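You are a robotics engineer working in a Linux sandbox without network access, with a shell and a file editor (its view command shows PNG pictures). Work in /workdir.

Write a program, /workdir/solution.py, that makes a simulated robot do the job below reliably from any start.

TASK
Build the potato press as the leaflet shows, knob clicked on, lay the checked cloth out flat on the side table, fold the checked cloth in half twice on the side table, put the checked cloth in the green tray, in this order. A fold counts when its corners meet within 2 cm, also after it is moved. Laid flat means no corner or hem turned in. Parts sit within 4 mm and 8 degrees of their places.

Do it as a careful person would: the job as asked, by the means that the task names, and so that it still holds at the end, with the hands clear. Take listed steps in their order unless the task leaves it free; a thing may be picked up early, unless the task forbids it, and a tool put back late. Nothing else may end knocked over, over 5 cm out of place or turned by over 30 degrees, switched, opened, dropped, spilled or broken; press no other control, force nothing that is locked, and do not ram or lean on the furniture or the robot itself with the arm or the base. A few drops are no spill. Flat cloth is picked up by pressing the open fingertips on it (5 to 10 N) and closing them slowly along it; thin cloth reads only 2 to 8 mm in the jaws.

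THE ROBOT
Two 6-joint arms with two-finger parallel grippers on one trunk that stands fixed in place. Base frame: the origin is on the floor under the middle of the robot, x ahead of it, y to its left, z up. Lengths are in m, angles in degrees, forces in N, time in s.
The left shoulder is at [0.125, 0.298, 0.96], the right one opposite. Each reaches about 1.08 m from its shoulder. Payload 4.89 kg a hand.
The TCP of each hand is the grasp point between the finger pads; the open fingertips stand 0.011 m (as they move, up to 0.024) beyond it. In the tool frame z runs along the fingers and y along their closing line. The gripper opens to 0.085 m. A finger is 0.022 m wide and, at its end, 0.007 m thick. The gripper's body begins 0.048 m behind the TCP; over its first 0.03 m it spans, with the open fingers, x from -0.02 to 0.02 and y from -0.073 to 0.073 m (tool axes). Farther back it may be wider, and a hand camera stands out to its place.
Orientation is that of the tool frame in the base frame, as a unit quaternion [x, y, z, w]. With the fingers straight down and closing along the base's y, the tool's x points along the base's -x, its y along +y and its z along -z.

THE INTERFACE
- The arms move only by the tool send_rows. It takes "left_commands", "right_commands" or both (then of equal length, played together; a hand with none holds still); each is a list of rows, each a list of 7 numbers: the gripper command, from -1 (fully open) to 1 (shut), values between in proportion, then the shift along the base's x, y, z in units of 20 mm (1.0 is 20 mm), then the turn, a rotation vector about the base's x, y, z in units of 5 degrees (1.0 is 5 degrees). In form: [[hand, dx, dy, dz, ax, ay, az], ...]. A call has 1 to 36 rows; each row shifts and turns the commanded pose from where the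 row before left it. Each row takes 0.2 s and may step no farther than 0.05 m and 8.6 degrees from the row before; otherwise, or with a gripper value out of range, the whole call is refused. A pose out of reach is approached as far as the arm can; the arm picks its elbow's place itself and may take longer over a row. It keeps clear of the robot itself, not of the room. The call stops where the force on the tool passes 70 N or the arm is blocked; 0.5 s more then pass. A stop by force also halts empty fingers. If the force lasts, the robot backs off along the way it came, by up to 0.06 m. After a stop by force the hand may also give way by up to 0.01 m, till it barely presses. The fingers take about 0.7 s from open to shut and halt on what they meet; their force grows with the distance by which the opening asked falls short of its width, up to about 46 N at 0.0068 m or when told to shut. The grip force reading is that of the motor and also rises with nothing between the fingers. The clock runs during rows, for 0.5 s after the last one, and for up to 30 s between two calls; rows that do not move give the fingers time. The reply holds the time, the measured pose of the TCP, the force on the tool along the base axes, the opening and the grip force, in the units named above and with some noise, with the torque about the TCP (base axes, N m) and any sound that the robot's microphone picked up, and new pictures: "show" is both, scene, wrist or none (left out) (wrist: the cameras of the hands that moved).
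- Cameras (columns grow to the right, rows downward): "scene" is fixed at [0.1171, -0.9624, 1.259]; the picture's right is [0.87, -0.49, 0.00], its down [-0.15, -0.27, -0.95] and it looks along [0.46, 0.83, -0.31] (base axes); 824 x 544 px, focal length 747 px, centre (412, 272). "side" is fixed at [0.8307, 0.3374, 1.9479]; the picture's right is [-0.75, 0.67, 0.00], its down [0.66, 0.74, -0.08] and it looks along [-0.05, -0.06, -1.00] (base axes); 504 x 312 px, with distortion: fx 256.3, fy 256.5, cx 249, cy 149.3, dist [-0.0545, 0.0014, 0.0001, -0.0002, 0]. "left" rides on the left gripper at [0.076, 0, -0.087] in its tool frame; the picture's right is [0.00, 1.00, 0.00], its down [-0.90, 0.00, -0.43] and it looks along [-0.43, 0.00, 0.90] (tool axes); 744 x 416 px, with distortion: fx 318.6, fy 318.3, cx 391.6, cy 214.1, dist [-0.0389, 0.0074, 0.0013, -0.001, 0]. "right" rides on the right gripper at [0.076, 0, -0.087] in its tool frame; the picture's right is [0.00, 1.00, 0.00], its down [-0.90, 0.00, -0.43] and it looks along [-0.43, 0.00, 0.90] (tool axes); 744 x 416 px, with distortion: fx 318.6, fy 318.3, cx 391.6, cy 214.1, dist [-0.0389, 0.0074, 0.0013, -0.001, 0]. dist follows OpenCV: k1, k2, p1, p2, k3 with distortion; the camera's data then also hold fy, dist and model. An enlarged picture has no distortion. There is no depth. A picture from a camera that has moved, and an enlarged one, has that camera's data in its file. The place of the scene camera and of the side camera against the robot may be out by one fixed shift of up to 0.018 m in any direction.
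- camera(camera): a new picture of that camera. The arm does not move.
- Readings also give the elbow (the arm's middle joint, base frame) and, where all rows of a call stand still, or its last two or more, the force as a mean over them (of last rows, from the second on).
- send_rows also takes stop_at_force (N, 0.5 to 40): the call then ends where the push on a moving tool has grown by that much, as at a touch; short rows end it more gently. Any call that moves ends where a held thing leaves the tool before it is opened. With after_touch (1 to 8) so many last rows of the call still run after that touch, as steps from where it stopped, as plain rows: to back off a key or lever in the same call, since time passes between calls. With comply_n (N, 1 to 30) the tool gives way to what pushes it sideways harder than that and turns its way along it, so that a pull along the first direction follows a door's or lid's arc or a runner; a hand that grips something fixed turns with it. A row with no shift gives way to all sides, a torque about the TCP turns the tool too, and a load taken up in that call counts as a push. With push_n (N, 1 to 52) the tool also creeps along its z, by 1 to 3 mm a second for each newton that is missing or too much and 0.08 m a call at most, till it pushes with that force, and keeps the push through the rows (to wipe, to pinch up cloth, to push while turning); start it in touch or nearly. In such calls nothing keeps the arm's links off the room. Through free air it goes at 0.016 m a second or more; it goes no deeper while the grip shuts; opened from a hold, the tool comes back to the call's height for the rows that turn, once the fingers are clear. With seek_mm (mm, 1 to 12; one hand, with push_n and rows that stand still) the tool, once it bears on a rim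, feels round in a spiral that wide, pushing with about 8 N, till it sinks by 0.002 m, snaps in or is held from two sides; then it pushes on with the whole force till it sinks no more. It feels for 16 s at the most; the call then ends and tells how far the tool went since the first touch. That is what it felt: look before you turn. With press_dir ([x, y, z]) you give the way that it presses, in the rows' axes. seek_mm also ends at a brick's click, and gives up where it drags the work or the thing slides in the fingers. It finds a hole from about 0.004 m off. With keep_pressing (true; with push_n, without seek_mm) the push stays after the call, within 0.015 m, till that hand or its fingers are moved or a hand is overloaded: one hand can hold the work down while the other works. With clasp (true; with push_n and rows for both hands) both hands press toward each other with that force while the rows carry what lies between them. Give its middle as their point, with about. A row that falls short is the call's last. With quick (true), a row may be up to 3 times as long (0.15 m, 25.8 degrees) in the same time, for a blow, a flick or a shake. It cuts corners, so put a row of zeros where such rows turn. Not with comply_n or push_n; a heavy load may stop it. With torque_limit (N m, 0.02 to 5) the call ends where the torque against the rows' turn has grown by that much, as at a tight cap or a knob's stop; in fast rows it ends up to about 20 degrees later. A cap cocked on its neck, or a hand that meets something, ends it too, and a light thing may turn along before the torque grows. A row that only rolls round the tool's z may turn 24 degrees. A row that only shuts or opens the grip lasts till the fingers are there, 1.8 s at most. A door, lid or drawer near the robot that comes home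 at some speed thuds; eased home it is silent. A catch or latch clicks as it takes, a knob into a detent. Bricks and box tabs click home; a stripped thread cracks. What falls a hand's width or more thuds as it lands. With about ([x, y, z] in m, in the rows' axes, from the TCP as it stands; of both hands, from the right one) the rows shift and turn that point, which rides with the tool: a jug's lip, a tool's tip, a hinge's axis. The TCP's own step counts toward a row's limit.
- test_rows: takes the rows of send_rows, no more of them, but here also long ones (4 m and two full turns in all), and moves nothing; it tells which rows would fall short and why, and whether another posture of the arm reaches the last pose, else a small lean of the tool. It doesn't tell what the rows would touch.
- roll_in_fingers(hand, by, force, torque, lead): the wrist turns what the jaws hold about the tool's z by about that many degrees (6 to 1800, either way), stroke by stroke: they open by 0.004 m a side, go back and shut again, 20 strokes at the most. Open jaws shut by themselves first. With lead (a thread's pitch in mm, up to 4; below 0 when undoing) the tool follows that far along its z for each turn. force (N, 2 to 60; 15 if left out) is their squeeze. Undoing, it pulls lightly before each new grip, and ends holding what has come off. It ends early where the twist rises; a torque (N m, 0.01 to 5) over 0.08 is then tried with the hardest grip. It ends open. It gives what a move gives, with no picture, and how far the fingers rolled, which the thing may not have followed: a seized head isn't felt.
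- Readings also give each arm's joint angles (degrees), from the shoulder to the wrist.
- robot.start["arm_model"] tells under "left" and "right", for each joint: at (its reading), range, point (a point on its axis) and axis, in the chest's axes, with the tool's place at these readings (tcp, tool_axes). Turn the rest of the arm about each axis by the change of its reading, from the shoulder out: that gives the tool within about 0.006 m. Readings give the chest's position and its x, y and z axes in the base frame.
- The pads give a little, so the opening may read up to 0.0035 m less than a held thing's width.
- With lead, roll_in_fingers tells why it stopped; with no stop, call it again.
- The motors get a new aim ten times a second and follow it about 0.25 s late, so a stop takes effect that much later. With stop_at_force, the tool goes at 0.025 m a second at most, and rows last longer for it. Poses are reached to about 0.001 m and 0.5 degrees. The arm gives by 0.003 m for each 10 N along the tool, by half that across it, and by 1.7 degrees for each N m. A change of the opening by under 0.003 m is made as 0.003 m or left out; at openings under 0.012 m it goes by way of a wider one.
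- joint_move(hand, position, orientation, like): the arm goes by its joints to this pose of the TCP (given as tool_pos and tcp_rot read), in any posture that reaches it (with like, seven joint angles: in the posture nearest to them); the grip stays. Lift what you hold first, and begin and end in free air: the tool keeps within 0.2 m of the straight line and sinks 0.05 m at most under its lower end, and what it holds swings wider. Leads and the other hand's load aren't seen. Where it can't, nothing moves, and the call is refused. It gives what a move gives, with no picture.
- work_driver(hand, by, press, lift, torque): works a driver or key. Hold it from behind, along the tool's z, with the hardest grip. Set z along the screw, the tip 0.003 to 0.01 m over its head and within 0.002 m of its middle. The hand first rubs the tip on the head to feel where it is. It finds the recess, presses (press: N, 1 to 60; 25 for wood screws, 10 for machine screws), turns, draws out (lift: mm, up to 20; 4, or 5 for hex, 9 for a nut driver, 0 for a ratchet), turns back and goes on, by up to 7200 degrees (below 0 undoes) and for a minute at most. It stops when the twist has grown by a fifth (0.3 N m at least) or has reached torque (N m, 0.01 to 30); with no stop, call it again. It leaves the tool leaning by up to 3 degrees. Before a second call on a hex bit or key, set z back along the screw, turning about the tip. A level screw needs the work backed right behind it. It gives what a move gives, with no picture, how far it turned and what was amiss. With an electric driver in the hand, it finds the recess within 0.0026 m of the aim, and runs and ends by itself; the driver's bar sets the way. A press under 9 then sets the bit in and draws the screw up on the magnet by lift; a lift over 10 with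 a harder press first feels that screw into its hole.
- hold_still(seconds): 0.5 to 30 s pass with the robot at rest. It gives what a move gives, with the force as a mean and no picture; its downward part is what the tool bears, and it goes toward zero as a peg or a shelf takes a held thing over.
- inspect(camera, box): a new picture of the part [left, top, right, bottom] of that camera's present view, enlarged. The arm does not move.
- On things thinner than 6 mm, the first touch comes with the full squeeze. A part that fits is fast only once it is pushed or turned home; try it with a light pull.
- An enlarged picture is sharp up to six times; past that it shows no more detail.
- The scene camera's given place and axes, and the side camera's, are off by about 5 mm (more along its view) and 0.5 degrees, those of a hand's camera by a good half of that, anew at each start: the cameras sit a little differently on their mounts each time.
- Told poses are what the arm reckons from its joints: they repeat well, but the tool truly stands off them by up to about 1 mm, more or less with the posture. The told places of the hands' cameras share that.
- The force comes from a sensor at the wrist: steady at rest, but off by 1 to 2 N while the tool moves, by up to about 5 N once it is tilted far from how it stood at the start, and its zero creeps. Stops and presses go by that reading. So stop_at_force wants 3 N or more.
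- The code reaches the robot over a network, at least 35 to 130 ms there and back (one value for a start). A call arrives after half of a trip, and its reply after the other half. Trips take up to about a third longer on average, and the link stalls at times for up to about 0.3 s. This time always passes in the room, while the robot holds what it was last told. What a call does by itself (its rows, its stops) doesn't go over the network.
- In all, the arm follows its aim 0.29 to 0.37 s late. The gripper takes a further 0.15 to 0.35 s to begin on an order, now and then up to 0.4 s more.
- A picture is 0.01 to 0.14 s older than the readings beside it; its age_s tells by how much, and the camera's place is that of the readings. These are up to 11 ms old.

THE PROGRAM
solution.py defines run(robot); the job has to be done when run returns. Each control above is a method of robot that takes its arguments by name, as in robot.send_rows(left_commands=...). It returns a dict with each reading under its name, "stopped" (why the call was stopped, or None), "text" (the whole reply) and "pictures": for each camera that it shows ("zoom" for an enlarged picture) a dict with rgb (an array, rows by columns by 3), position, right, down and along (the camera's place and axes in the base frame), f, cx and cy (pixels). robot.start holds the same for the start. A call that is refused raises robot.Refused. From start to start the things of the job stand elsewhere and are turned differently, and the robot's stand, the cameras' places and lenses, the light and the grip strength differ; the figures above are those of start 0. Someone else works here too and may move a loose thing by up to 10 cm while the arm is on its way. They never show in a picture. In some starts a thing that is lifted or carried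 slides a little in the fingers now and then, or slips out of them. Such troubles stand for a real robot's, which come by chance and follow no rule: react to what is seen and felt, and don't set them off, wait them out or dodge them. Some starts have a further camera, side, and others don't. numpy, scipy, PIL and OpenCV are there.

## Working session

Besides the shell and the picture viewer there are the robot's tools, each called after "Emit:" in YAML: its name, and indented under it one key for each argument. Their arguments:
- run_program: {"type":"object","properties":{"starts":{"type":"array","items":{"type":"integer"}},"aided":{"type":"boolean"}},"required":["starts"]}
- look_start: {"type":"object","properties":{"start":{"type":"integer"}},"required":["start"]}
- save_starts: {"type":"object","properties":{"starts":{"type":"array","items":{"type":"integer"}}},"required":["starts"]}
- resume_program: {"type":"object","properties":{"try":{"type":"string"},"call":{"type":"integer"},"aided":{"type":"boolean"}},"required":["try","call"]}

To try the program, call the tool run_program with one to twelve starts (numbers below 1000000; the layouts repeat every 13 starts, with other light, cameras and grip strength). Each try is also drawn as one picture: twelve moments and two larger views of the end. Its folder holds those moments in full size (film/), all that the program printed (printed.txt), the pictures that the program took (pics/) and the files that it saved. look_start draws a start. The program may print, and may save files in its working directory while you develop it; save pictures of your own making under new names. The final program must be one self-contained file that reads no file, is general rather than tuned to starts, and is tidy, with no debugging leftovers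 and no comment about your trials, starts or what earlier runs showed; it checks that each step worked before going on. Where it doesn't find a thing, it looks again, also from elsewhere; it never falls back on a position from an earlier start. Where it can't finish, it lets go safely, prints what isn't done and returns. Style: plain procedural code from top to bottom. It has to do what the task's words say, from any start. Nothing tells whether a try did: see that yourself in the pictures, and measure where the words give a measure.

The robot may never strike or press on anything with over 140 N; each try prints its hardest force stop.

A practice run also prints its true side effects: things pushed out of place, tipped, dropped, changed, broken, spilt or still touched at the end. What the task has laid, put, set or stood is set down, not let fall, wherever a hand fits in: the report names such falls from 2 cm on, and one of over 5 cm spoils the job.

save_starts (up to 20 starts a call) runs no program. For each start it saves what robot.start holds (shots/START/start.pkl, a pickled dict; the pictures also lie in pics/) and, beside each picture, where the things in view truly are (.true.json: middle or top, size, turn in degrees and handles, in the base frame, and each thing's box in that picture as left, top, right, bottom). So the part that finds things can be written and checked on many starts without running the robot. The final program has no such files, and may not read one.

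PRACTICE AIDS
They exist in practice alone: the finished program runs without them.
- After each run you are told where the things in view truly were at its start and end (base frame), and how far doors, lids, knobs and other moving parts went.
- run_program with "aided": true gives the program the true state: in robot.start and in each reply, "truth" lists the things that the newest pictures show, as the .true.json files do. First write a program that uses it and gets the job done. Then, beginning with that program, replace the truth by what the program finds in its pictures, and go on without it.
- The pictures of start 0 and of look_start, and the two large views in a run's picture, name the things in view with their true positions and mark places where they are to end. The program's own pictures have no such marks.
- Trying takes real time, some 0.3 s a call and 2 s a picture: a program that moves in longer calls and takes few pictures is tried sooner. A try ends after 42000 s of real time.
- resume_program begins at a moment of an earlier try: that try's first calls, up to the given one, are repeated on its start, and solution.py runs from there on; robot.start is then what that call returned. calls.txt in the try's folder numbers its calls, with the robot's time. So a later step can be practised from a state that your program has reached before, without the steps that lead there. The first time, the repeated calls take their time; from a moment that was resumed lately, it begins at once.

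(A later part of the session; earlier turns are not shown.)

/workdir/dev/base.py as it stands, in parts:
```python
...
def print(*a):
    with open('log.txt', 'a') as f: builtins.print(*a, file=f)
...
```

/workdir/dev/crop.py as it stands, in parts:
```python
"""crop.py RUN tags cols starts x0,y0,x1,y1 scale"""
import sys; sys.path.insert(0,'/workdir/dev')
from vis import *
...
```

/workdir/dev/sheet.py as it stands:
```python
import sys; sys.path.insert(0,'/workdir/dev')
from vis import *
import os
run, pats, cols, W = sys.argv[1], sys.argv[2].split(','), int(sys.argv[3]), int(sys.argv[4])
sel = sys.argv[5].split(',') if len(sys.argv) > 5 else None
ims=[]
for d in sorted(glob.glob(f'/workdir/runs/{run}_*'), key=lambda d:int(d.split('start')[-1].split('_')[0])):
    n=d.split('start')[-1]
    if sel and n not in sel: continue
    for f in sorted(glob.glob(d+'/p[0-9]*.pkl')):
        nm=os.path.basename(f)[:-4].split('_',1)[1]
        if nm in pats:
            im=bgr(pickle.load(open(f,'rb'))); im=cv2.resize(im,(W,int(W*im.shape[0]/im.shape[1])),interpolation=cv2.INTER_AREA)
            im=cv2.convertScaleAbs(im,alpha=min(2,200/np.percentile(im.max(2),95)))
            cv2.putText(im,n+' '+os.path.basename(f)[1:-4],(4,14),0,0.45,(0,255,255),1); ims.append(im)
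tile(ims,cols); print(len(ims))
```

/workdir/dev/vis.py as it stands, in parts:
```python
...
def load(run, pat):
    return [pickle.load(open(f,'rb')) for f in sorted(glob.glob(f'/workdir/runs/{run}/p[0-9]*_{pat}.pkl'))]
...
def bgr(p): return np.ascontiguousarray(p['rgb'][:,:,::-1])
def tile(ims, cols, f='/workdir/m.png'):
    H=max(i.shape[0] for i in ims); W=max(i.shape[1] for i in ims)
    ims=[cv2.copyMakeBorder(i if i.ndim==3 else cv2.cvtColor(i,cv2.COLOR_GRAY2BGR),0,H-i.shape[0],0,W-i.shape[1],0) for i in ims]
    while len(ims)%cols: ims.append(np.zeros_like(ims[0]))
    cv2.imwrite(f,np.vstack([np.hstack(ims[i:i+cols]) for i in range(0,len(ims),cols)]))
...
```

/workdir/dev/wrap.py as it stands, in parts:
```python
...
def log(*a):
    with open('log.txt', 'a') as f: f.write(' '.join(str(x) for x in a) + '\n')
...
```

```bash
cd /workdir && for d in runs/010_*; do echo $d $(grep -hE "^start|F2PINCH|GAPS|CLAMP|HELD" $d/log.txt $d/printed.txt 2>/dev/null | cut -c1-150 | tr '\n' ' '); done | cut -c1-520; sed -n '/F2PINCH/,$p' dev/e9.py | cut -c1-220 | head -40
```

```text
runs/010_start0 start 0 0.05 0.05 7 taut False comb True GAPS1 [[0.005, 0.007, 0.003], [0.014, 0.012, 0.016]] F2PINCH 0.0043 0.0061 GAPS2 [[-0.005, -0.002, 0.0], [-0.001, -0.005, 0.0], [0.014, 0.009, -0.006], [-0.006, -0.002, 0.005]] CLAMP 0.0145 0.0145 GAPS3 [[-0.002, -0.003, 0.001], [-0.002, -0.001, 0.001], [0.006, 0.007, -0.005], [-0.001, -0.004, 0.004]]
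runs/010_start1 start 1 0.06 0.05 7 taut True comb False GAPS1 [[-0.019, 0.019, 0.0], [-0.024, -0.002, 0.015]] F2PINCH 0.002 0.0048 GAPS2 [[0.003, -0.033, -0.031], [0.005, -0.041, -0.014], [-0.008, 0.04, 0.019], [0.001, 0.033, 0.026]] CLAMP 0.0033 0.0079 GAPS3 [[0.009, -0.05, -0.002], [-0.0, -0.008, 0.002], [-0.064, 0.054, -0.002], [0.056, 0.004, 0.001]]
runs/010_start13 start 13 0.05 0.065 7 taut True comb False GAPS1 [[-0.003, 0.008, 0.002], [-0.019, -0.007, 0.014]] F2PINCH 0.0109 0.005 GAPS2 [[0.012, -0.048, -0.042], [-0.023, -0.036, -0.008], [-0.004, 0.046, 0.036], [0.014, 0.037, 0.014]] CLAMP 0.0033 0.0033 GAPS3 [[0.019, -0.046, -0.009], [0.009, -0.035, 0.019], [-0.007, 0.046, 0.001], [-0.021, 0.035, -0.011]]
runs/010_start14 start 14 0.06 0.065 7 taut True comb True GAPS1 [[0.006, 0.0, 0.009], [0.015, 0.018, 0.01]] F2PINCH 0.0115 0.0032 GAPS2 [[-0.004, -0.046, -0.023], [-0.003, -0.025, -0.019], [0.012, 0.037, 0.014], [-0.005, 0.034, 0.028]] CLAMP 0.006 0.0037 GAPS3 [[-0.013, -0.053, -0.004], [0.005, -0.014, -0.004], [0.02, 0.052, -0.004], [-0.012, 0.017, 0.011]]
runs/010_start16 start 16 0.05 0.08 7 taut False comb True GAPS1 [[0.002, 0.003, 0.004], [0.012, 0.021, 0.01]] F2PINCH 0.0048 0.0048 GAPS2 [[-0.009, -0.004, -0.009], [0.002, -0.003, 0.009], [0.014, 0.012, -0.001], [-0.006, -0.007, 0.002]] CLAMP 0.0137 0.0115 GAPS3 [[0.014, -0.008, 0.013], [0.022, -0.006, -0.004], [-0.056, 0.009, -0.021], [0.02, 0.005, 0.011]]
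runs/010_start21 start 21 0.06 0.08 7 taut True comb False GAPS1 [[-0.005, 0.008, 0.001], [-0.021, -0.008, 0.022]] F2PINCH 0.0053 0.0034 GAPS2 [[-0.006, 0.005, -0.008], [-0.003, -0.011, 0.003], [-0.005, -0.003, 0.001], [0.013, 0.01, 0.002]] CLAMP 0.0072 0.0034 GAPS3 [[-0.007, -0.002, -0.013], [0.001, -0.007, 0.012], [-0.005, -0.005, 0.012], [0.012, 0.014, -0.013]]
runs/010_start26 start 26 0.05 0.08 7 taut True comb True GAPS1 [[0.007, 0.003, -0.002], [0.003, 0.006, 0.007]] F2PINCH 0.0049 0.0051 GAPS2 [[-0.01, -0.007, -0.004], [-0.003, -0.006, -0.005], [0.013, 0.013, 0.001], [-0.002, 0.0, 0.007]] CLAMP 0.0081 0.0041 GAPS3 [[-0.002, -0.009, 0.01], [-0.004, -0.009, -0.001], [0.004, 0.01, -0.009], [0.004, 0.007, -0.002]]
runs/010_start27 start 27 0.06 0.065 14 taut False comb True GAPS1 [[0.01, -0.003, 0.004], [0.027, 0.006, 0.012]] F2PINCH 0.0116 0.0026 GAPS2 [[0.005, -0.07, -0.043], [0.001, -0.05, -0.016], [0.004, 0.057, 0.024], [-0.008, 0.064, 0.036]] CLAMP 0.0106 0.0073 GAPS3 [[-0.016, -0.055, 0.016], [0.035, -0.016, -0.006], [0.036, 0.007, -0.005], [-0.055, 0.065, -0.006]]
runs/010_start29 start 29 0.05 0.065 14 taut True comb False GAPS1 [[0.005, 0.001, 0.006], [0.018, 0.022, 0.013]] F2PINCH 0.0107 0.0033 GAPS2 [[-0.016, -0.038, -0.024], [-0.003, -0.044, -0.012], [0.008, 0.044, 0.007], [0.01, 0.038, 0.03]] CLAMP 0.0037 0.0096 GAPS3 [[0.023, -0.043, 0.015], [0.036, -0.022, 0.002], [-0.035, 0.021, -0.013], [-0.023, 0.043, -0.004]]
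runs/010_start3 start 3 0.05 0.05 7 taut True comb True GAPS1 [[0.006, 0.002, 0.004], [0.017, 0.021, 0.015]] F2PINCH 0.0047 0.0036 GAPS2 [[-0.003, 0.002, 0.005], [0.007, -0.011, -0.002], [-0.003, 0.007, -0.011], [-0.0, 0.001, 0.006]] CLAMP 0.0044 0.0036 GAPS3 [[-0.007, -0.001, 0.002], [0.014, 0.0, -0.001], [-0.01, -0.004, -0.002], [0.002, 0.005, 0.002]]
runs/010_start34 start 34 0.06 0.065 14 taut True comb True GAPS1 [[0.004, 0.006, 0.001], [0.015, 0.022, 0.014]] F2PINCH 0.0035 0.0029 GAPS2 [[-0.006, -0.012, -0.011], [-0.005, -0.009, -0.001], [0.011, 0.023, 0.002], [-0.001, -0.003, 0.009]] CLAMP 0.0077 0.0044 GAPS3 [[0.002, -0.024, 0.011], [-0.002, -0.004, 0.001], [0.001, 0.035, -0.012], [-0.001, -0.007, 0.001]]
runs/010_start8 start 8 0.06 0.065 7 taut False comb True GAPS1 [[-0.018, 0.007, 0.0], [-0.019, 0.017, 0.018]] F2PINCH 0.0042 0.0027 GAPS2 [[-0.001, 0.003, 0.002], [-0.003, -0.016, -0.007], [-0.007, -0.002, -0.01], [0.01, 0.016, 0.013]] CLAMP 0.0068 0.0099 GAPS3 [[-0.006, -0.002, -0.001], [0.014, -0.015, 0.0], [0.002, -0.009, 0.0], [-0.01, 0.025, -0.001]]
    print('F2PINCH', width('left'), width('right')); snap('right', 'f2p'); snap('left', 'f2p')
    half = np.linalg.norm(spots['left'] - spots['right']) / 2; yc = ty + 0.15
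    play({h: [atr(h, [*tip(h)[:2], 0.92], Y[h]), atr(h, [0.55, yc - 0.03 + SG[h] * half, 0.92], Y[h])] for h in HANDS}, step=0.04)
    szoom([0.55, yc, 0.85], 0.22, 'f2hang'); ct('f2hang')
    over = [0.025, 0.035][idx % 2]
    drag(Y, yc - 0.03, half, 0.6 - over + 0.165 - W2 / 2, 0.012, 'f2', 0.03)
    c = corners(); print('GAPS2', (c - c.mean(0)).round(3).tolist())
    szoom([0.62, yc, Z], 0.15, 'f2side')
    yc -= 0.03
    def low(h, x, z, lean, *g): return at([x, yc + SG[h] * half, z], down(Y[h], lean, 0), *g)
    play({h: [at([0.6, yc + SG[h] * 0.12, 0.92], down(Y[h], 30, 0), gcmd(0.07)), low(h, 0.54, 0.78, 72), low(h, 0.555, 0.725, 72), low(h, 0.596, 0.725, 72)] for h in HANDS}, step=0.04)
    snap('left', 'clamp0'); snap('right', 'clamp0')
    play({h: [low(h, 0.596, 0.736, 72, gcmd(0.04)), low(h, 0.597, 0.745, 72, gcmd(0.02)), low(h, 0.597, 0.746, 72, 1.0)] for h in HANDS}, step=0.003)
    grip(HANDS, 1.0, 1)
    print('CLAMP', width('left'), width('right')); snap('left', 'clamp1'); snap('right', 'clamp1')
    play({h: [low(h, 0.6, 0.77, 68), low(h, 0.66, 0.94, 35)] for h in HANDS}, step=0.04)
    szoom([0.66, yc, 0.85], 0.22, 'carry'); ct('carry')
    T = np.array(tr['top'][:2]); a = (tr['yaw'] + 10) % 90 - 10; d = dirv(a); n = dirv(a + 90)
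    path = {h: [atb(h, [*((T + [0.66, yc]) / 2 + SG[h] * half * dirv(a / 2 + 90)), 0.95], down(a / 2 + Y[h], 20, a / 2))] for h in HANDS}
    for h in HANDS:
        for s, z in ((0.06, 0.19), (0.085, 0.15), (0.02, 0.085), (-0.04, 0.03), (-0.062, 0.012)):
            path[h].append(atb(h, [*(T + s * d + SG[h] * half * n), 0.744 + z], down(a + Y[h], 15, a)))
    play(path, step=0.03)
    szoom([*T, Z + 0.03], 0.2, 'intray')
    grip(HANDS, gcmd(0.02), 1)
    p = {h: [(pos(h) - s * rot(h).apply([0, 0, 1]), None) for s in (0.02, 0.04, 0.1)] for h in HANDS}
    p['left'].append(([0.6, 0.3, 1.05], down(0))); p['right'].append(atr('right', [T[0] - 0.05, T[1], 0.98], 0))
    play(p, step=0.04)
    zoom('right', [*T, Z], 0.16, 'end'); ct('end')
    c = corners(); print('GAPS3', (c - c.mean(0)).round(3).tolist())
```

```bash
cd /workdir && cat > dev/cmp.py <<'E'
import sys; sys.path.insert(0,'/workdir/dev')
from vis import *
import os
ims=[]
for d in sys.argv[2].split(','):
    f=sorted(glob.glob(f'/workdir/runs/{d.split(":")[0]}_start{d.split(":")[1]}/p*_{sys.argv[1]}.pkl'))[-1]
    im=bgr(pickle.load(open(f,'rb'))); H,W=im.shape[:2]
    im=im[:, int(W*.33):int(W*.68)]
    im=cv2.resize(im,(380,int(380*im.shape[0]/im.shape[1])),interpolation=cv2.INTER_AREA)
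    im=cv2.convertScaleAbs(im,alpha=min(2.5,220/np.percentile(im.max(2),95)))
    cv2.putText(im,d,(4,14),0,0.45,(0,255,255),1); ims.append(im)
tile(ims,4)
E
python dev/cmp.py findcloth-foldonceZ 014:65,014:67,017:80,017:81
```

```text
(no output)
```

View /workdir/m.png

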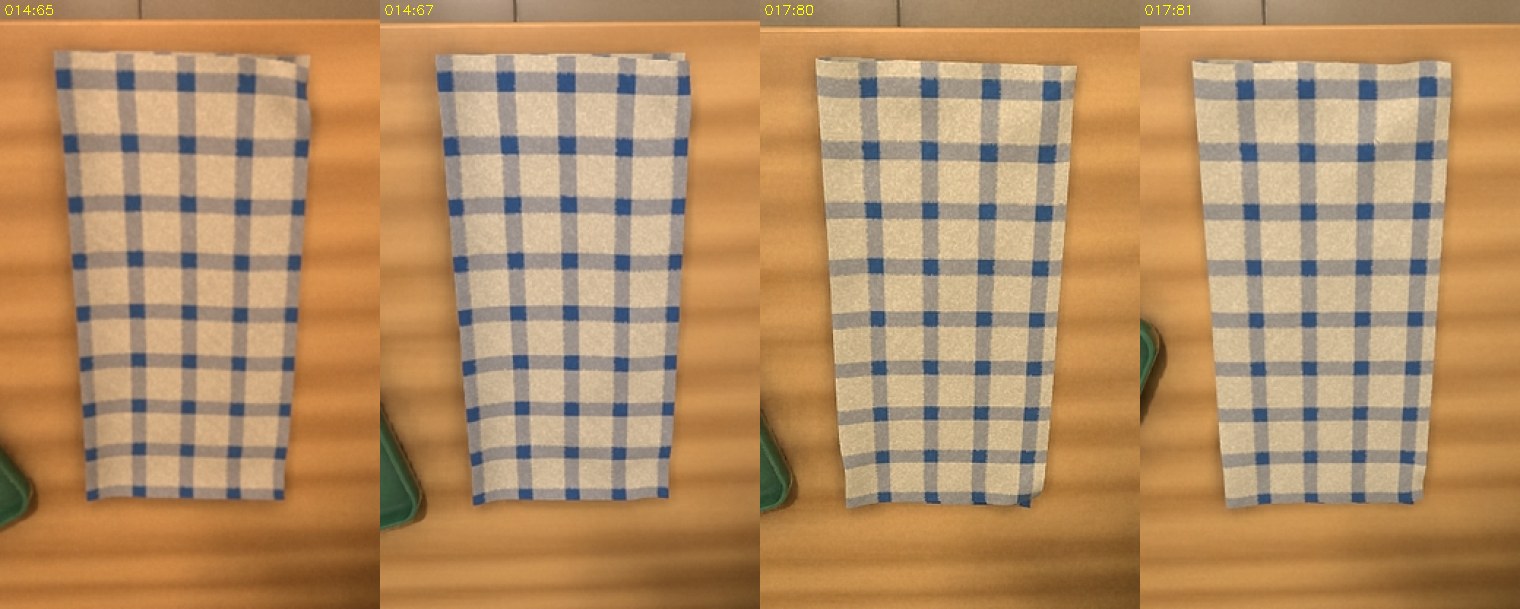

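```bash
cd /workdir && python - <<'E'
import glob,re
for d in sorted(glob.glob('runs/017_*')):
    L=[l for l in open(d+'/log.txt') if re.match(r'\s+\d+\.\d #',l)]
    out=[]
    for a,b in zip(L,L[1:]):
        if 'set_fingers/pinch' in b: out.append('%s %.1f %s'%(b.split()[2].split('/')[-1][:9], float(b.split()[0])-float(a.split()[0]), ','.join(re.findall(r'w([\d.]+)',b))))
    print(d[-2:], ' | '.join(out[-7:]))
E
python - <<'E'
import pickle,glob
p=pickle.load(open(glob.glob('/workdir/runs/017_start84/p*foldonceZ.pkl')[0],'rb'))
for t in p['truth']:
    if 'checked' in t['name']: print(t)
E
```

```text
78 take_tip 4.2 2.5 | take_tip 4.6 1.5 | take_hem 8.2 1.5,2.7 | fold_once 4.1 2.5,2.5 | fold_agai 9.4 2.5,6.7 | fold_agai 8.9 7.3
80 take_tip 3.6 2.3 | take_tip 8.7 4.8 | take_hem 4.3 1.6,2.3 | fold_once 4.8 2.3,2.3 | fold_agai 9.0 2.3,7.6 | fold_agai 4.6 3.7
81 take_tip 4.5 1.9 | take_tip 8.5 7.7 | take_hem 4.2 1.9,2.4 | fold_once 5.1 2.4,2.4 | fold_agai 9.3 2.4,3.6 | fold_agai 4.7 3.6
82 take_tip 8.3 6.5 | take_hem 8.8 2.5,0.0 | take_hem 9.3 3.6,4.0 | take_hem 9.9 4.7,4.0 | fold_once 4.9 2.5,2.5 | fold_agai 10.5 2.5,4.7 | fold_agai 8.9 3.2,5.1
83 take_tip 3.7 1.6 | take_hem 3.9 2.3,2.3 | take_hem 4.4 2.3,2.3 | take_hem 4.4 2.3,2.3 | take_hem 3.9 2.3,2.3 | take_hem 4.2 2.3,1.6 | take_hem 4.4 2.3,2.3
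84 take_hem 4.1 2.4,1.5 | take_hem 4.3 8.4,2.0 | take_hem 4.1 1.3,2.4 | take_hem 8.9 2.4,2.4 | fold_once 4.7 2.4,2.4 | fold_agai 8.3 2.4,6.9 | fold_agai 5.5 3.6,4.8
85 take_tip 10.3 5.2 | take_tip 3.7 2.4 | take_tip 4.5 2.0 | take_hem 3.9 1.6,2.0 | fold_once 6.1 2.4,2.4 | fold_agai 9.1 4.4,6.8 | fold_agai 8.9 5.6
86 take_tip 5.0 1.9 | take_tip 4.1 1.6 | take_hem 4.8 1.6,1.6 | fold_once 15.0 2.4,2.4 | fold_agai 8.7 2.4,5.1 | fold_agai 4.9 3.5
87 take_tip 4.1 2.4 | take_tip 3.5 1.0 | take_tip 4.5 1.8
88 
89 take_tip 4.2 2.4 | take_tip 3.8 2.4 | take_tip 4.6 1.9 | take_hem 4.0 1.6,2.4 | fold_once 4.7 2.4,2.4 | fold_agai 11.2 2.4,3.2 | fold_agai 4.9 2.9
90 take_tip 3.8 0.0 | take_tip 3.8 0.0 | take_tip 4.4 3.6 | take_tip 1.3 35.2 | take_tip 5.7 0.0 | take_tip 2.7 35.2 | take_tip 3.8 0.0
{'name': 'checked cloth', 'centre': [0.785, 0.157, 0.742], 'corners': [[0.617, 0.071, 0.75], [0.951, 0.078, 0.757], [0.95, 0.24, 0.745], [0.614, 0.236, 0.742]], 'top_z': 0.757, 'own_corners': [[0.614, 0.236, 0.742], [0.95, 0.24, 0.745], [0.957, 0.227, 0.747], [0.62, 0.235, 0.741]], 'lies_open': 0.5}
```

```bash
cd /workdir && awk '/OK build_press/{p=1} p' runs/017_start90/log.txt | grep -vE "pic |park|search|find_|spot|outline" | cut -c1-200 | head -60; echo; awk '/OK build_press/{p=1} p' runs/017_start87/log.txt | grep -E "ODD|FAIL|CLOTH|STOP|spread|take_" | cut -c1-290 | head -30
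```

```text
OK build_press [] 
OK front_edge [] 0.5934
OK tray_in [] ([0.9244, -0.1107], 20.9)
  151.2 #105 make_room/lay_flat 12 l [887,409,934] F[-1,-5,1] w60.4  
  153.7 #106 make_room/lay_flat 8 l [887,408,759] F[-2,-6,1] w60.4  
  157.3 #107 make_room/lay_flat 14 l [858,573,759] F[-1,-8,0] w60.9  
  159.7 #108 make_room/lay_flat 8 l [864,537,934] F[-1,-5,0] w60.4  
  161.7 #109 make_room/lay_flat 6 l [865,537,935] F[1,0,0] w60.4  
OK make_room [] 
OK cloth_in [] 0.204
OK tray_in [] ([0.9223, -0.1046], 20.9)
CLOTH findcloth-layflatZ 0.19 [[751,177,8],[785,82,1],[913,59,4],[792,207,40]]
OK cloth_in [] 0.202
OK outmost_tip [] [0.812, 0.2222]
OK outmost_tip [] [0.751, 0.1772]
OK outmost_tip [] [0.812, 0.2222]
  171.4 #116 pinch/take_tip/draw_leftward 4 l [815,206,860] F[1,0,0] w39.9  
  173.4 #117 pinch/take_tip/draw_leftward 6 l [816,207,746] F[0,0,0] w39.9  
  178.2 #118 set_fingers/pinch/take_tip 10 l [816,206,743] F[1,-2,7] w2.7  
  179.4 #119 pinch/take_tip/draw_leftward 2 l [815,207,759] F[0,0,-1] w2.7  
OK pinch [] 
  181.8 #120 draw_leftward/take_tips/lay_flat 7 l [840,344,748] F[1,-1,0] w2.7  
  183.2 #121 set_fingers/release/draw_leftward 1 l [840,344,748] F[1,-1,0] w39.6  
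  184.8 #122 release/draw_leftward/take_tips 4 l [840,344,827] F[0,0,-1] w39.6  
OK draw_leftward [] 
OK take_tips [] 
OK make_room [] 
OK cloth_in [] 0.211
OK tray_in [] ([0.9229, -0.1046], 21.0)
CLOTH findcloth-layflatZ 0.22 [[737,176,15],[784,83,1],[953,178,13],[887,370,1]]
OK cloth_in [] 0.214
OK outmost_tip [] [0.8869, 0.3697]
OK outmost_tip [] [0.7369, 0.1747]
  192.7 #128 pinch/take_tip/take_tips 6 l [883,355,860] F[0,0,-1] w39.9  
  194.7 #129 pinch/take_tip/take_tips 6 l [882,354,745] F[1,0,0] w39.6  
  202.8 #130 set_fingers/pinch/take_tip 10 l [883,354,743] F[1,-2,8] w5.6  
  204.7 #131 pinch/take_tip/take_tips 2 l [882,354,758] F[1,0,0] w2.7  
OK pinch [] 
  208.3 #132 pinch/take_tip/take_tips 14 r [752,179,859] F[-1,0,-1] w40.5  
  210.3 #133 pinch/take_tip/take_tips 6 r [753,178,746] F[0,-1,1] w40.5  
  213.5 #134 set_fingers/pinch/take_tip 10 r [754,177,744] F[0,-1,6] w0.0  
  214.7 #135 pinch/take_tip/take_tips 2 r [753,177,759] F[0,0,-1] w0.0  
OK pinch [] 
  216.3 #136 pinch/take_tip/take_tips 1 r [765,181,770] F[0,-1,-1] w55.6  
  217.8 #137 pinch/take_tip/take_tips 3 r [764,181,746] F[-1,0,0] w55.6  
  223.6 #138 set_fingers/pinch/take_tip 13 r [765,180,747] F[0,-2,8] w6.5  
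  224.8 #139 pinch/take_tip/take_tips 2 r [764,180,762] F[0,0,-2] w4.8  
OK pinch [] 
OK take_tips [] 
  228.8 #140 spread/lay_flat 16 l [538,362,1060] F[1,0,0] w2.7 r [538,152,1060] F[0,0,-1] w4.8  
  230.9 #141 spread/lay_flat 11 l [538,387,1060] F[0,-2,-1] w2.7 r [538,127,1061] F[-1,1,-1] w4.8 STOP stopped in row 7 (right hand): the force on the tool changed by as much as was asked; the command
  235.2 #142 spread/lay_flat 17 l [918,385,800] F[0,-1,0] w2.7 r [918,127,799] F[-1,0,0] w4.4  
  238.4 #143 spread/lay_flat 12 l [978,386,840] F[0,0,-1] w19.6 r [978,129,840] F[-1,-1,-1] w20.4  
OK spread [] 
OK make_room [] 
OK cloth_in [] 0.26
OK tray_in [] ([0.9228, -0.1048], 21.0)
CLOTH findcloth-layflatZ 0.25 [[939,93,19],[1007,73,1],[1001,315,1],[932,395,6]]
OK cloth_in [] 0.255
OK outmost_tip [] [0.9357, 0.3957]

CLOTH findcloth-layflatZ 0.31 [[738,175,8],[795,91,1],[908,54,1],[908,291,1]]
  158.6 #107 pinch/take_tip/take_tips 5 l [903,275,861] F[0,-1,0] w39.9  
  160.5 #108 pinch/take_tip/take_tips 6 l [902,275,745] F[0,0,0] w39.9  
  164.6 #109 set_fingers/pinch/take_tip 10 l [904,274,741] F[-2,-2,9] w2.4  
  165.7 #110 pinch/take_tip/take_tips 2 l [903,274,756] F[0,-1,0] w2.1  
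  169.2 #111 pinch/take_tip/take_tips 14 r [752,172,860] F[0,0,0] w40.3  
  171.1 #112 pinch/take_tip/take_tips 6 r [754,173,746] F[0,0,0] w40.3  
  174.6 #113 set_fingers/pinch/take_tip 10 r [755,173,743] F[-2,-1,7] w1.0  
  175.7 #114 pinch/take_tip/take_tips 2 r [754,172,759] F[0,0,0] w0.7  
  177.5 #115 pinch/take_tip/take_tips 1 r [765,173,770] F[0,0,0] w54.9  
  178.8 #116 pinch/take_tip/take_tips 3 r [764,172,745] F[0,0,0] w54.9  
  183.3 #117 set_fingers/pinch/take_tip 13 r [766,171,745] F[1,-2,7] w1.8  
  184.4 #118 pinch/take_tip/take_tips 2 r [765,172,760] F[0,0,-1] w1.8  
OK take_tips [] 
  188.7 #119 spread/lay_flat 18 l [536,356,1061] F[1,-7,1] w2.4 r [536,170,1061] F[-1,7,-1] w1.8  
  189.8 #120 spread/lay_flat 14 l [536,355,1061] F[1,-6,1] w2.1 r [535,169,1061] F[-1,5,-1] w1.8 STOP stopped in row 3 (left hand): the force on the tool changed by as much as was asked; the commanded pose now li 
  194.2 #121 spread/lay_flat 17 l [919,354,801] F[0,-7,1] w2.1 r [918,172,800] F[1,7,-2] w1.8  
  196.9 #122 spread/lay_flat 12 l [971,358,760] F[0,0,-1] w19.9 r [975,172,786] F[2,0,-1] w19.6 STOP stopped in row 11 (right hand): the arm was blocked (forearm on something outside); the commanded pose is now  
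FAIL spread [] stopped in row 11 (right hand): the arm was blocked (forearm on something outside); the commanded pose is now the measured one
CLOTH findcloth-layflatZ 0.64 [[840,181,9],[649,225,4],[672,408,1],[917,361,2]]
  212.5 #130 pinch/take_hem/lay_flat 18 l [939,364,860] F[0,-2,0] w45.1 r [682,387,860] F[1,0,-1] w44.8  
  213.4 #131 pinch/take_hem/lay_flat 10 l [939,364,861] F[0,-1,0] w45.1 r [682,387,859] F[0,1,-1] w44.8 STOP stopped in row 2 (left hand): the arm was blocked (arm near the other arm); the commanded pose is now the meas ODD ['left hand out of reach, approached as far as the arm can: row 2 
FAIL pinch [] stopped in row 2 (left hand): the arm was blocked (arm near the other arm); the commanded pose is now the measured one
FAIL take_hem [] stopped in row 2 (left hand): the arm was blocked (arm near the other arm); the commanded pose is now the measured one
CLOTH findcloth-layflatZ 0.64 [[840,181,9],[649,225,4],[672,408,1],[917,361,2]]
  228.7 #139 pinch/take_hem/lay_flat 18 l [939,370,859] F[0,-1,0] w36.4 r [683,395,859] F[1,0,-2] w36.4  
  229.7 #140 pinch/take_hem/lay_flat 10 l [940,370,844] F[0,0,0] w36.4 r [683,395,857] F[2,0,-1] w36.4  ODD ['right hand out of reach, approached as far as the arm can: row 1 (row 1: the arm would meet the other arm; short by 0.013 m and 6.0 degrees)']
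FAIL pinch [] an arm fell short of its aim
FAIL take_hem [] an arm fell short of its aim
CLOTH findcloth-layflatZ 0.64 [[840,181,9],[649,225,4],[672,408,1],[917,361,2]]
```

```bash
cd /workdir && python dev/sheet.py 017 findcloth-layflatZ 5 380 90,87,83
```

```text
21
```

View /workdir/m.png

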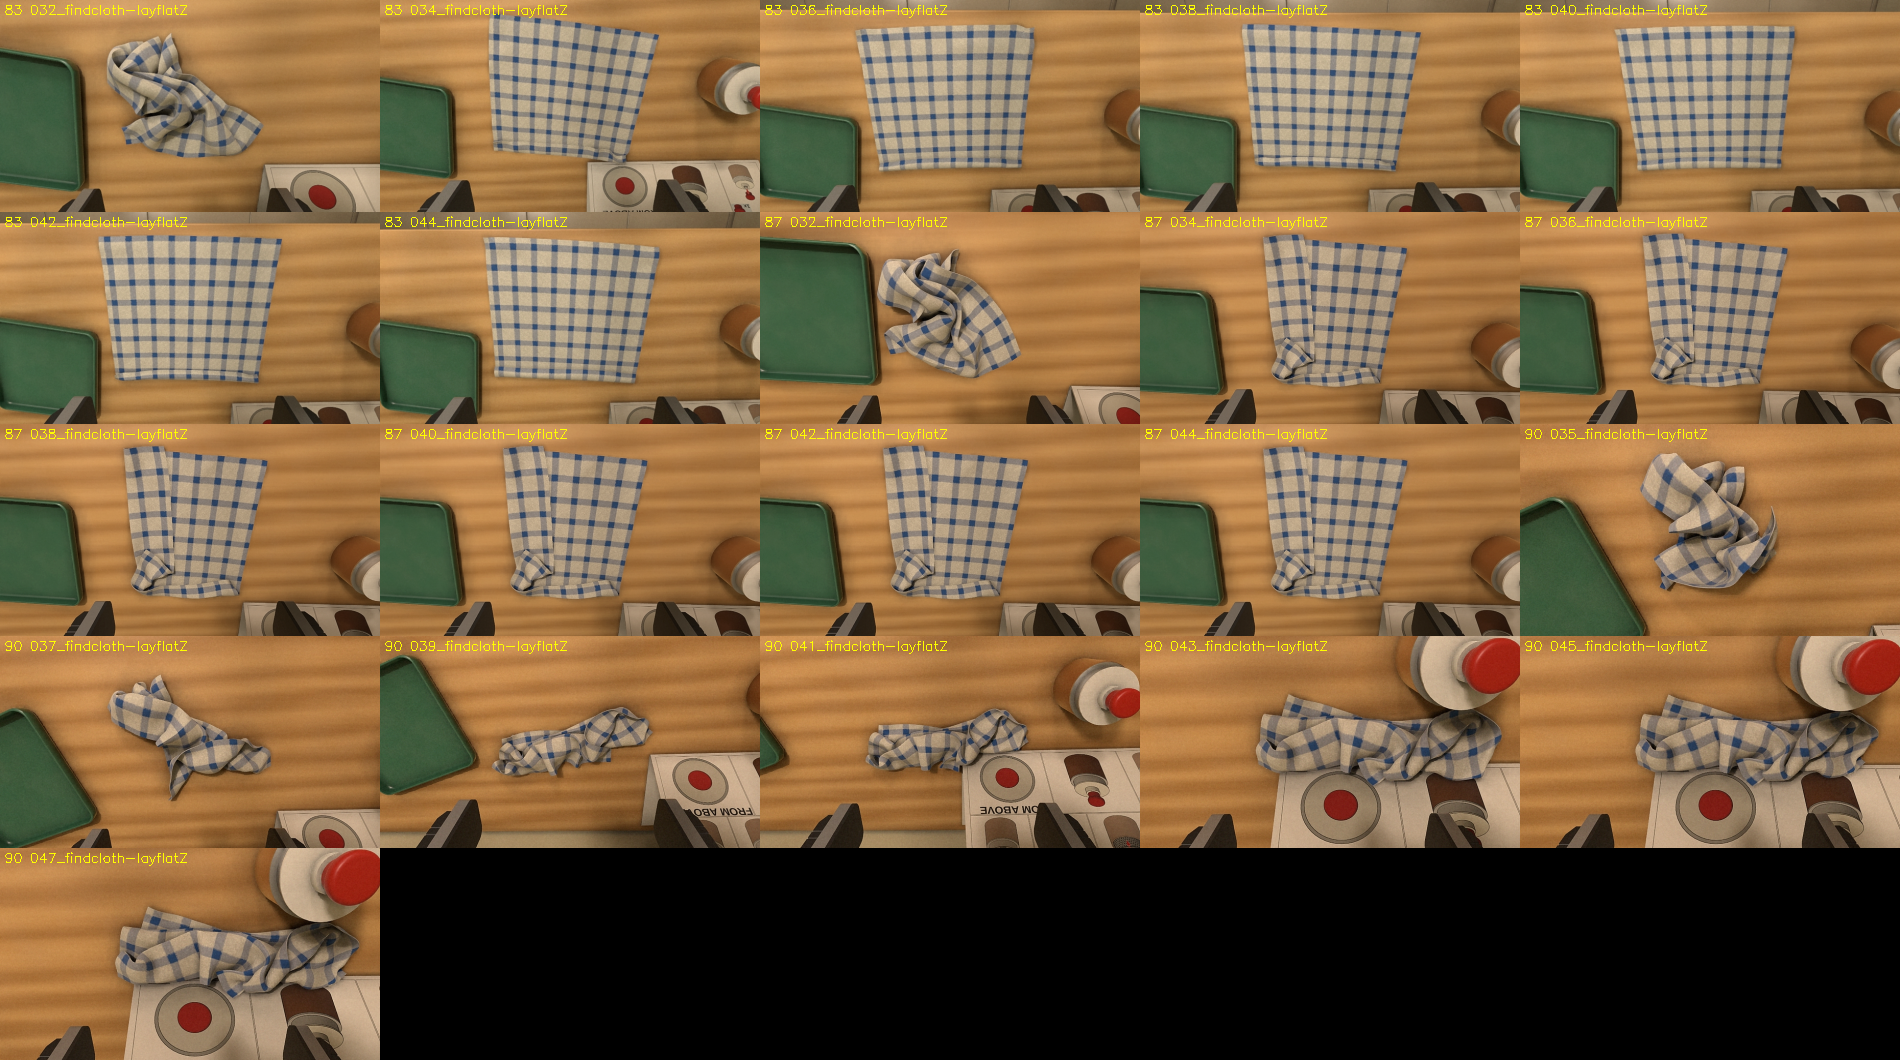

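```bash
cd /workdir && awk '/mount_error/{p=1} p' runs/017_start88/log.txt | grep -vE "pic |park" | cut -c1-190 | head -42; cat runs/017_start88/printed.txt | tail -5; python dev/sheet.py 017 findparts-buildpress,take-buildpressZ,take-buildpress,aimatpress-putonZ,aimatpress-puton 4 470 88
```

```text
OK mount_error [] ([-0.0004, -0.0012, -0.0002, 0.0035, -0.0003, 0.004], 0.0001)
  19.6 #13 search/find_parts/build_press 11 l [730,500,1130] F[0,0,0] w85.1  
OK spot ['beaker'] ([0.8865, 0.4469], 0.87)
  20.8 #15 search/find_parts/build_press 1 l [730,500,1130] F[0,0,0] w85.1  
OK spot ['sieve'] ([0.9067, 0.5987], 0.72)
OK spot ['plunger'] ([0.7727, 0.5427], 0.95)
OK spot ['lid'] ([0.7127, 0.4107], 1.0)
OK spot ['knob'] ([0.6567, 0.6427], 0.91)
  24.0 #17 look_over/take/build_press 8 l [937,581,919] F[0,0,0] w85.1  
OK outline ['sieve'] ([0.9077, 0.5987], 1.0)
  25.9 #19 take/build_press 5 l [908,599,823] F[0,0,0] w85.1  
OK outline ['sieve'] ([0.9076, 0.5985], 0.79)
  28.7 #21 take/build_press 5 l [907,599,781] F[0,0,0] w85.1  
  30.9 #22 set_fingers/take/build_press 1 l [907,599,781] F[0,0,0] w79.9  
OK take ['sieve'] 0.0414
  32.3 #23 put_on/build_press 3 l [908,598,896] F[0,0,0] w69.6 STOP stopped in row 3 (left hand): the held thing left the tool; the commanded pose is now the measured one 
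FAIL put_on ['sieve'] stopped in row 3 (left hand): the held thing left the tool; the commanded pose is now the measured one
  34.6 #24 put_back/build_press 8 l [907,598,807] F[0,0,0] w0.0  
  36.8 #25 put_back/build_press 7 l [908,599,776] F[0,0,0] w0.0  
  38.8 #26 set_fingers/let_go/put_back 1 l [908,600,777] F[0,0,0] w85.1  
  40.0 #27 let_go/put_back/build_press 2 l [907,600,817] F[0,0,-1] w85.1  
OK put_back ['sieve'] 
  41.4 #28 raise_hands/search/find_parts 3 l [908,600,905] F[0,0,0] w85.1  
  43.7 #29 search/find_parts/build_press 8 l [730,500,1130] F[0,0,-1] w85.1  
OK spot ['sieve'] ([0.8576, 0.531], 0.61)
OK spot ['plunger'] ([0.7696, 0.541], 0.84)
OK spot ['lid'] ([0.7116, 0.411], 0.99)
OK spot ['knob'] ([0.6576, 0.641], 0.89)
  46.6 #31 look_over/take/build_press 7 l [884,505,920] F[0,0,0] w85.1  
OK outline ['sieve'] ([0.8553, 0.5311], 0.34)
FAIL take ['sieve'] the sieve is not where it was
  47.7 #33 set_fingers/let_go/put_back 1 l [883,505,920] F[-1,0,0] w85.1  
  48.9 #34 let_go/put_back/build_press 2 l [883,505,960] F[0,0,-1] w85.1  
OK put_back ['sieve'] 
  50.8 #35 search/find_parts/build_press 6 l [730,500,1130] F[0,0,0] w85.1  
OK spot ['sieve'] ([0.9912, 0.7014], 0.34)
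  53.7 #37 search/find_parts/build_press 9 l [760,150,1130] F[0,0,0] w85.1  
OK spot ['sieve'] ([1.1623, -0.1846], 0.4)
  57.2 #39 search/find_parts/build_press 12 l [839,620,1130] F[0,0,0] w85.1  
OK spot ['sieve'] ([0.8467, 0.2124], 0.35)
  62.0 #41 search/find_parts/build_press 19 l [760,-101,1130] F[0,1,0] w85.1  
OK spot ['sieve'] ([0.9617, 0.1459], 0.39)
Not done: the sieve is not where it was
27
```

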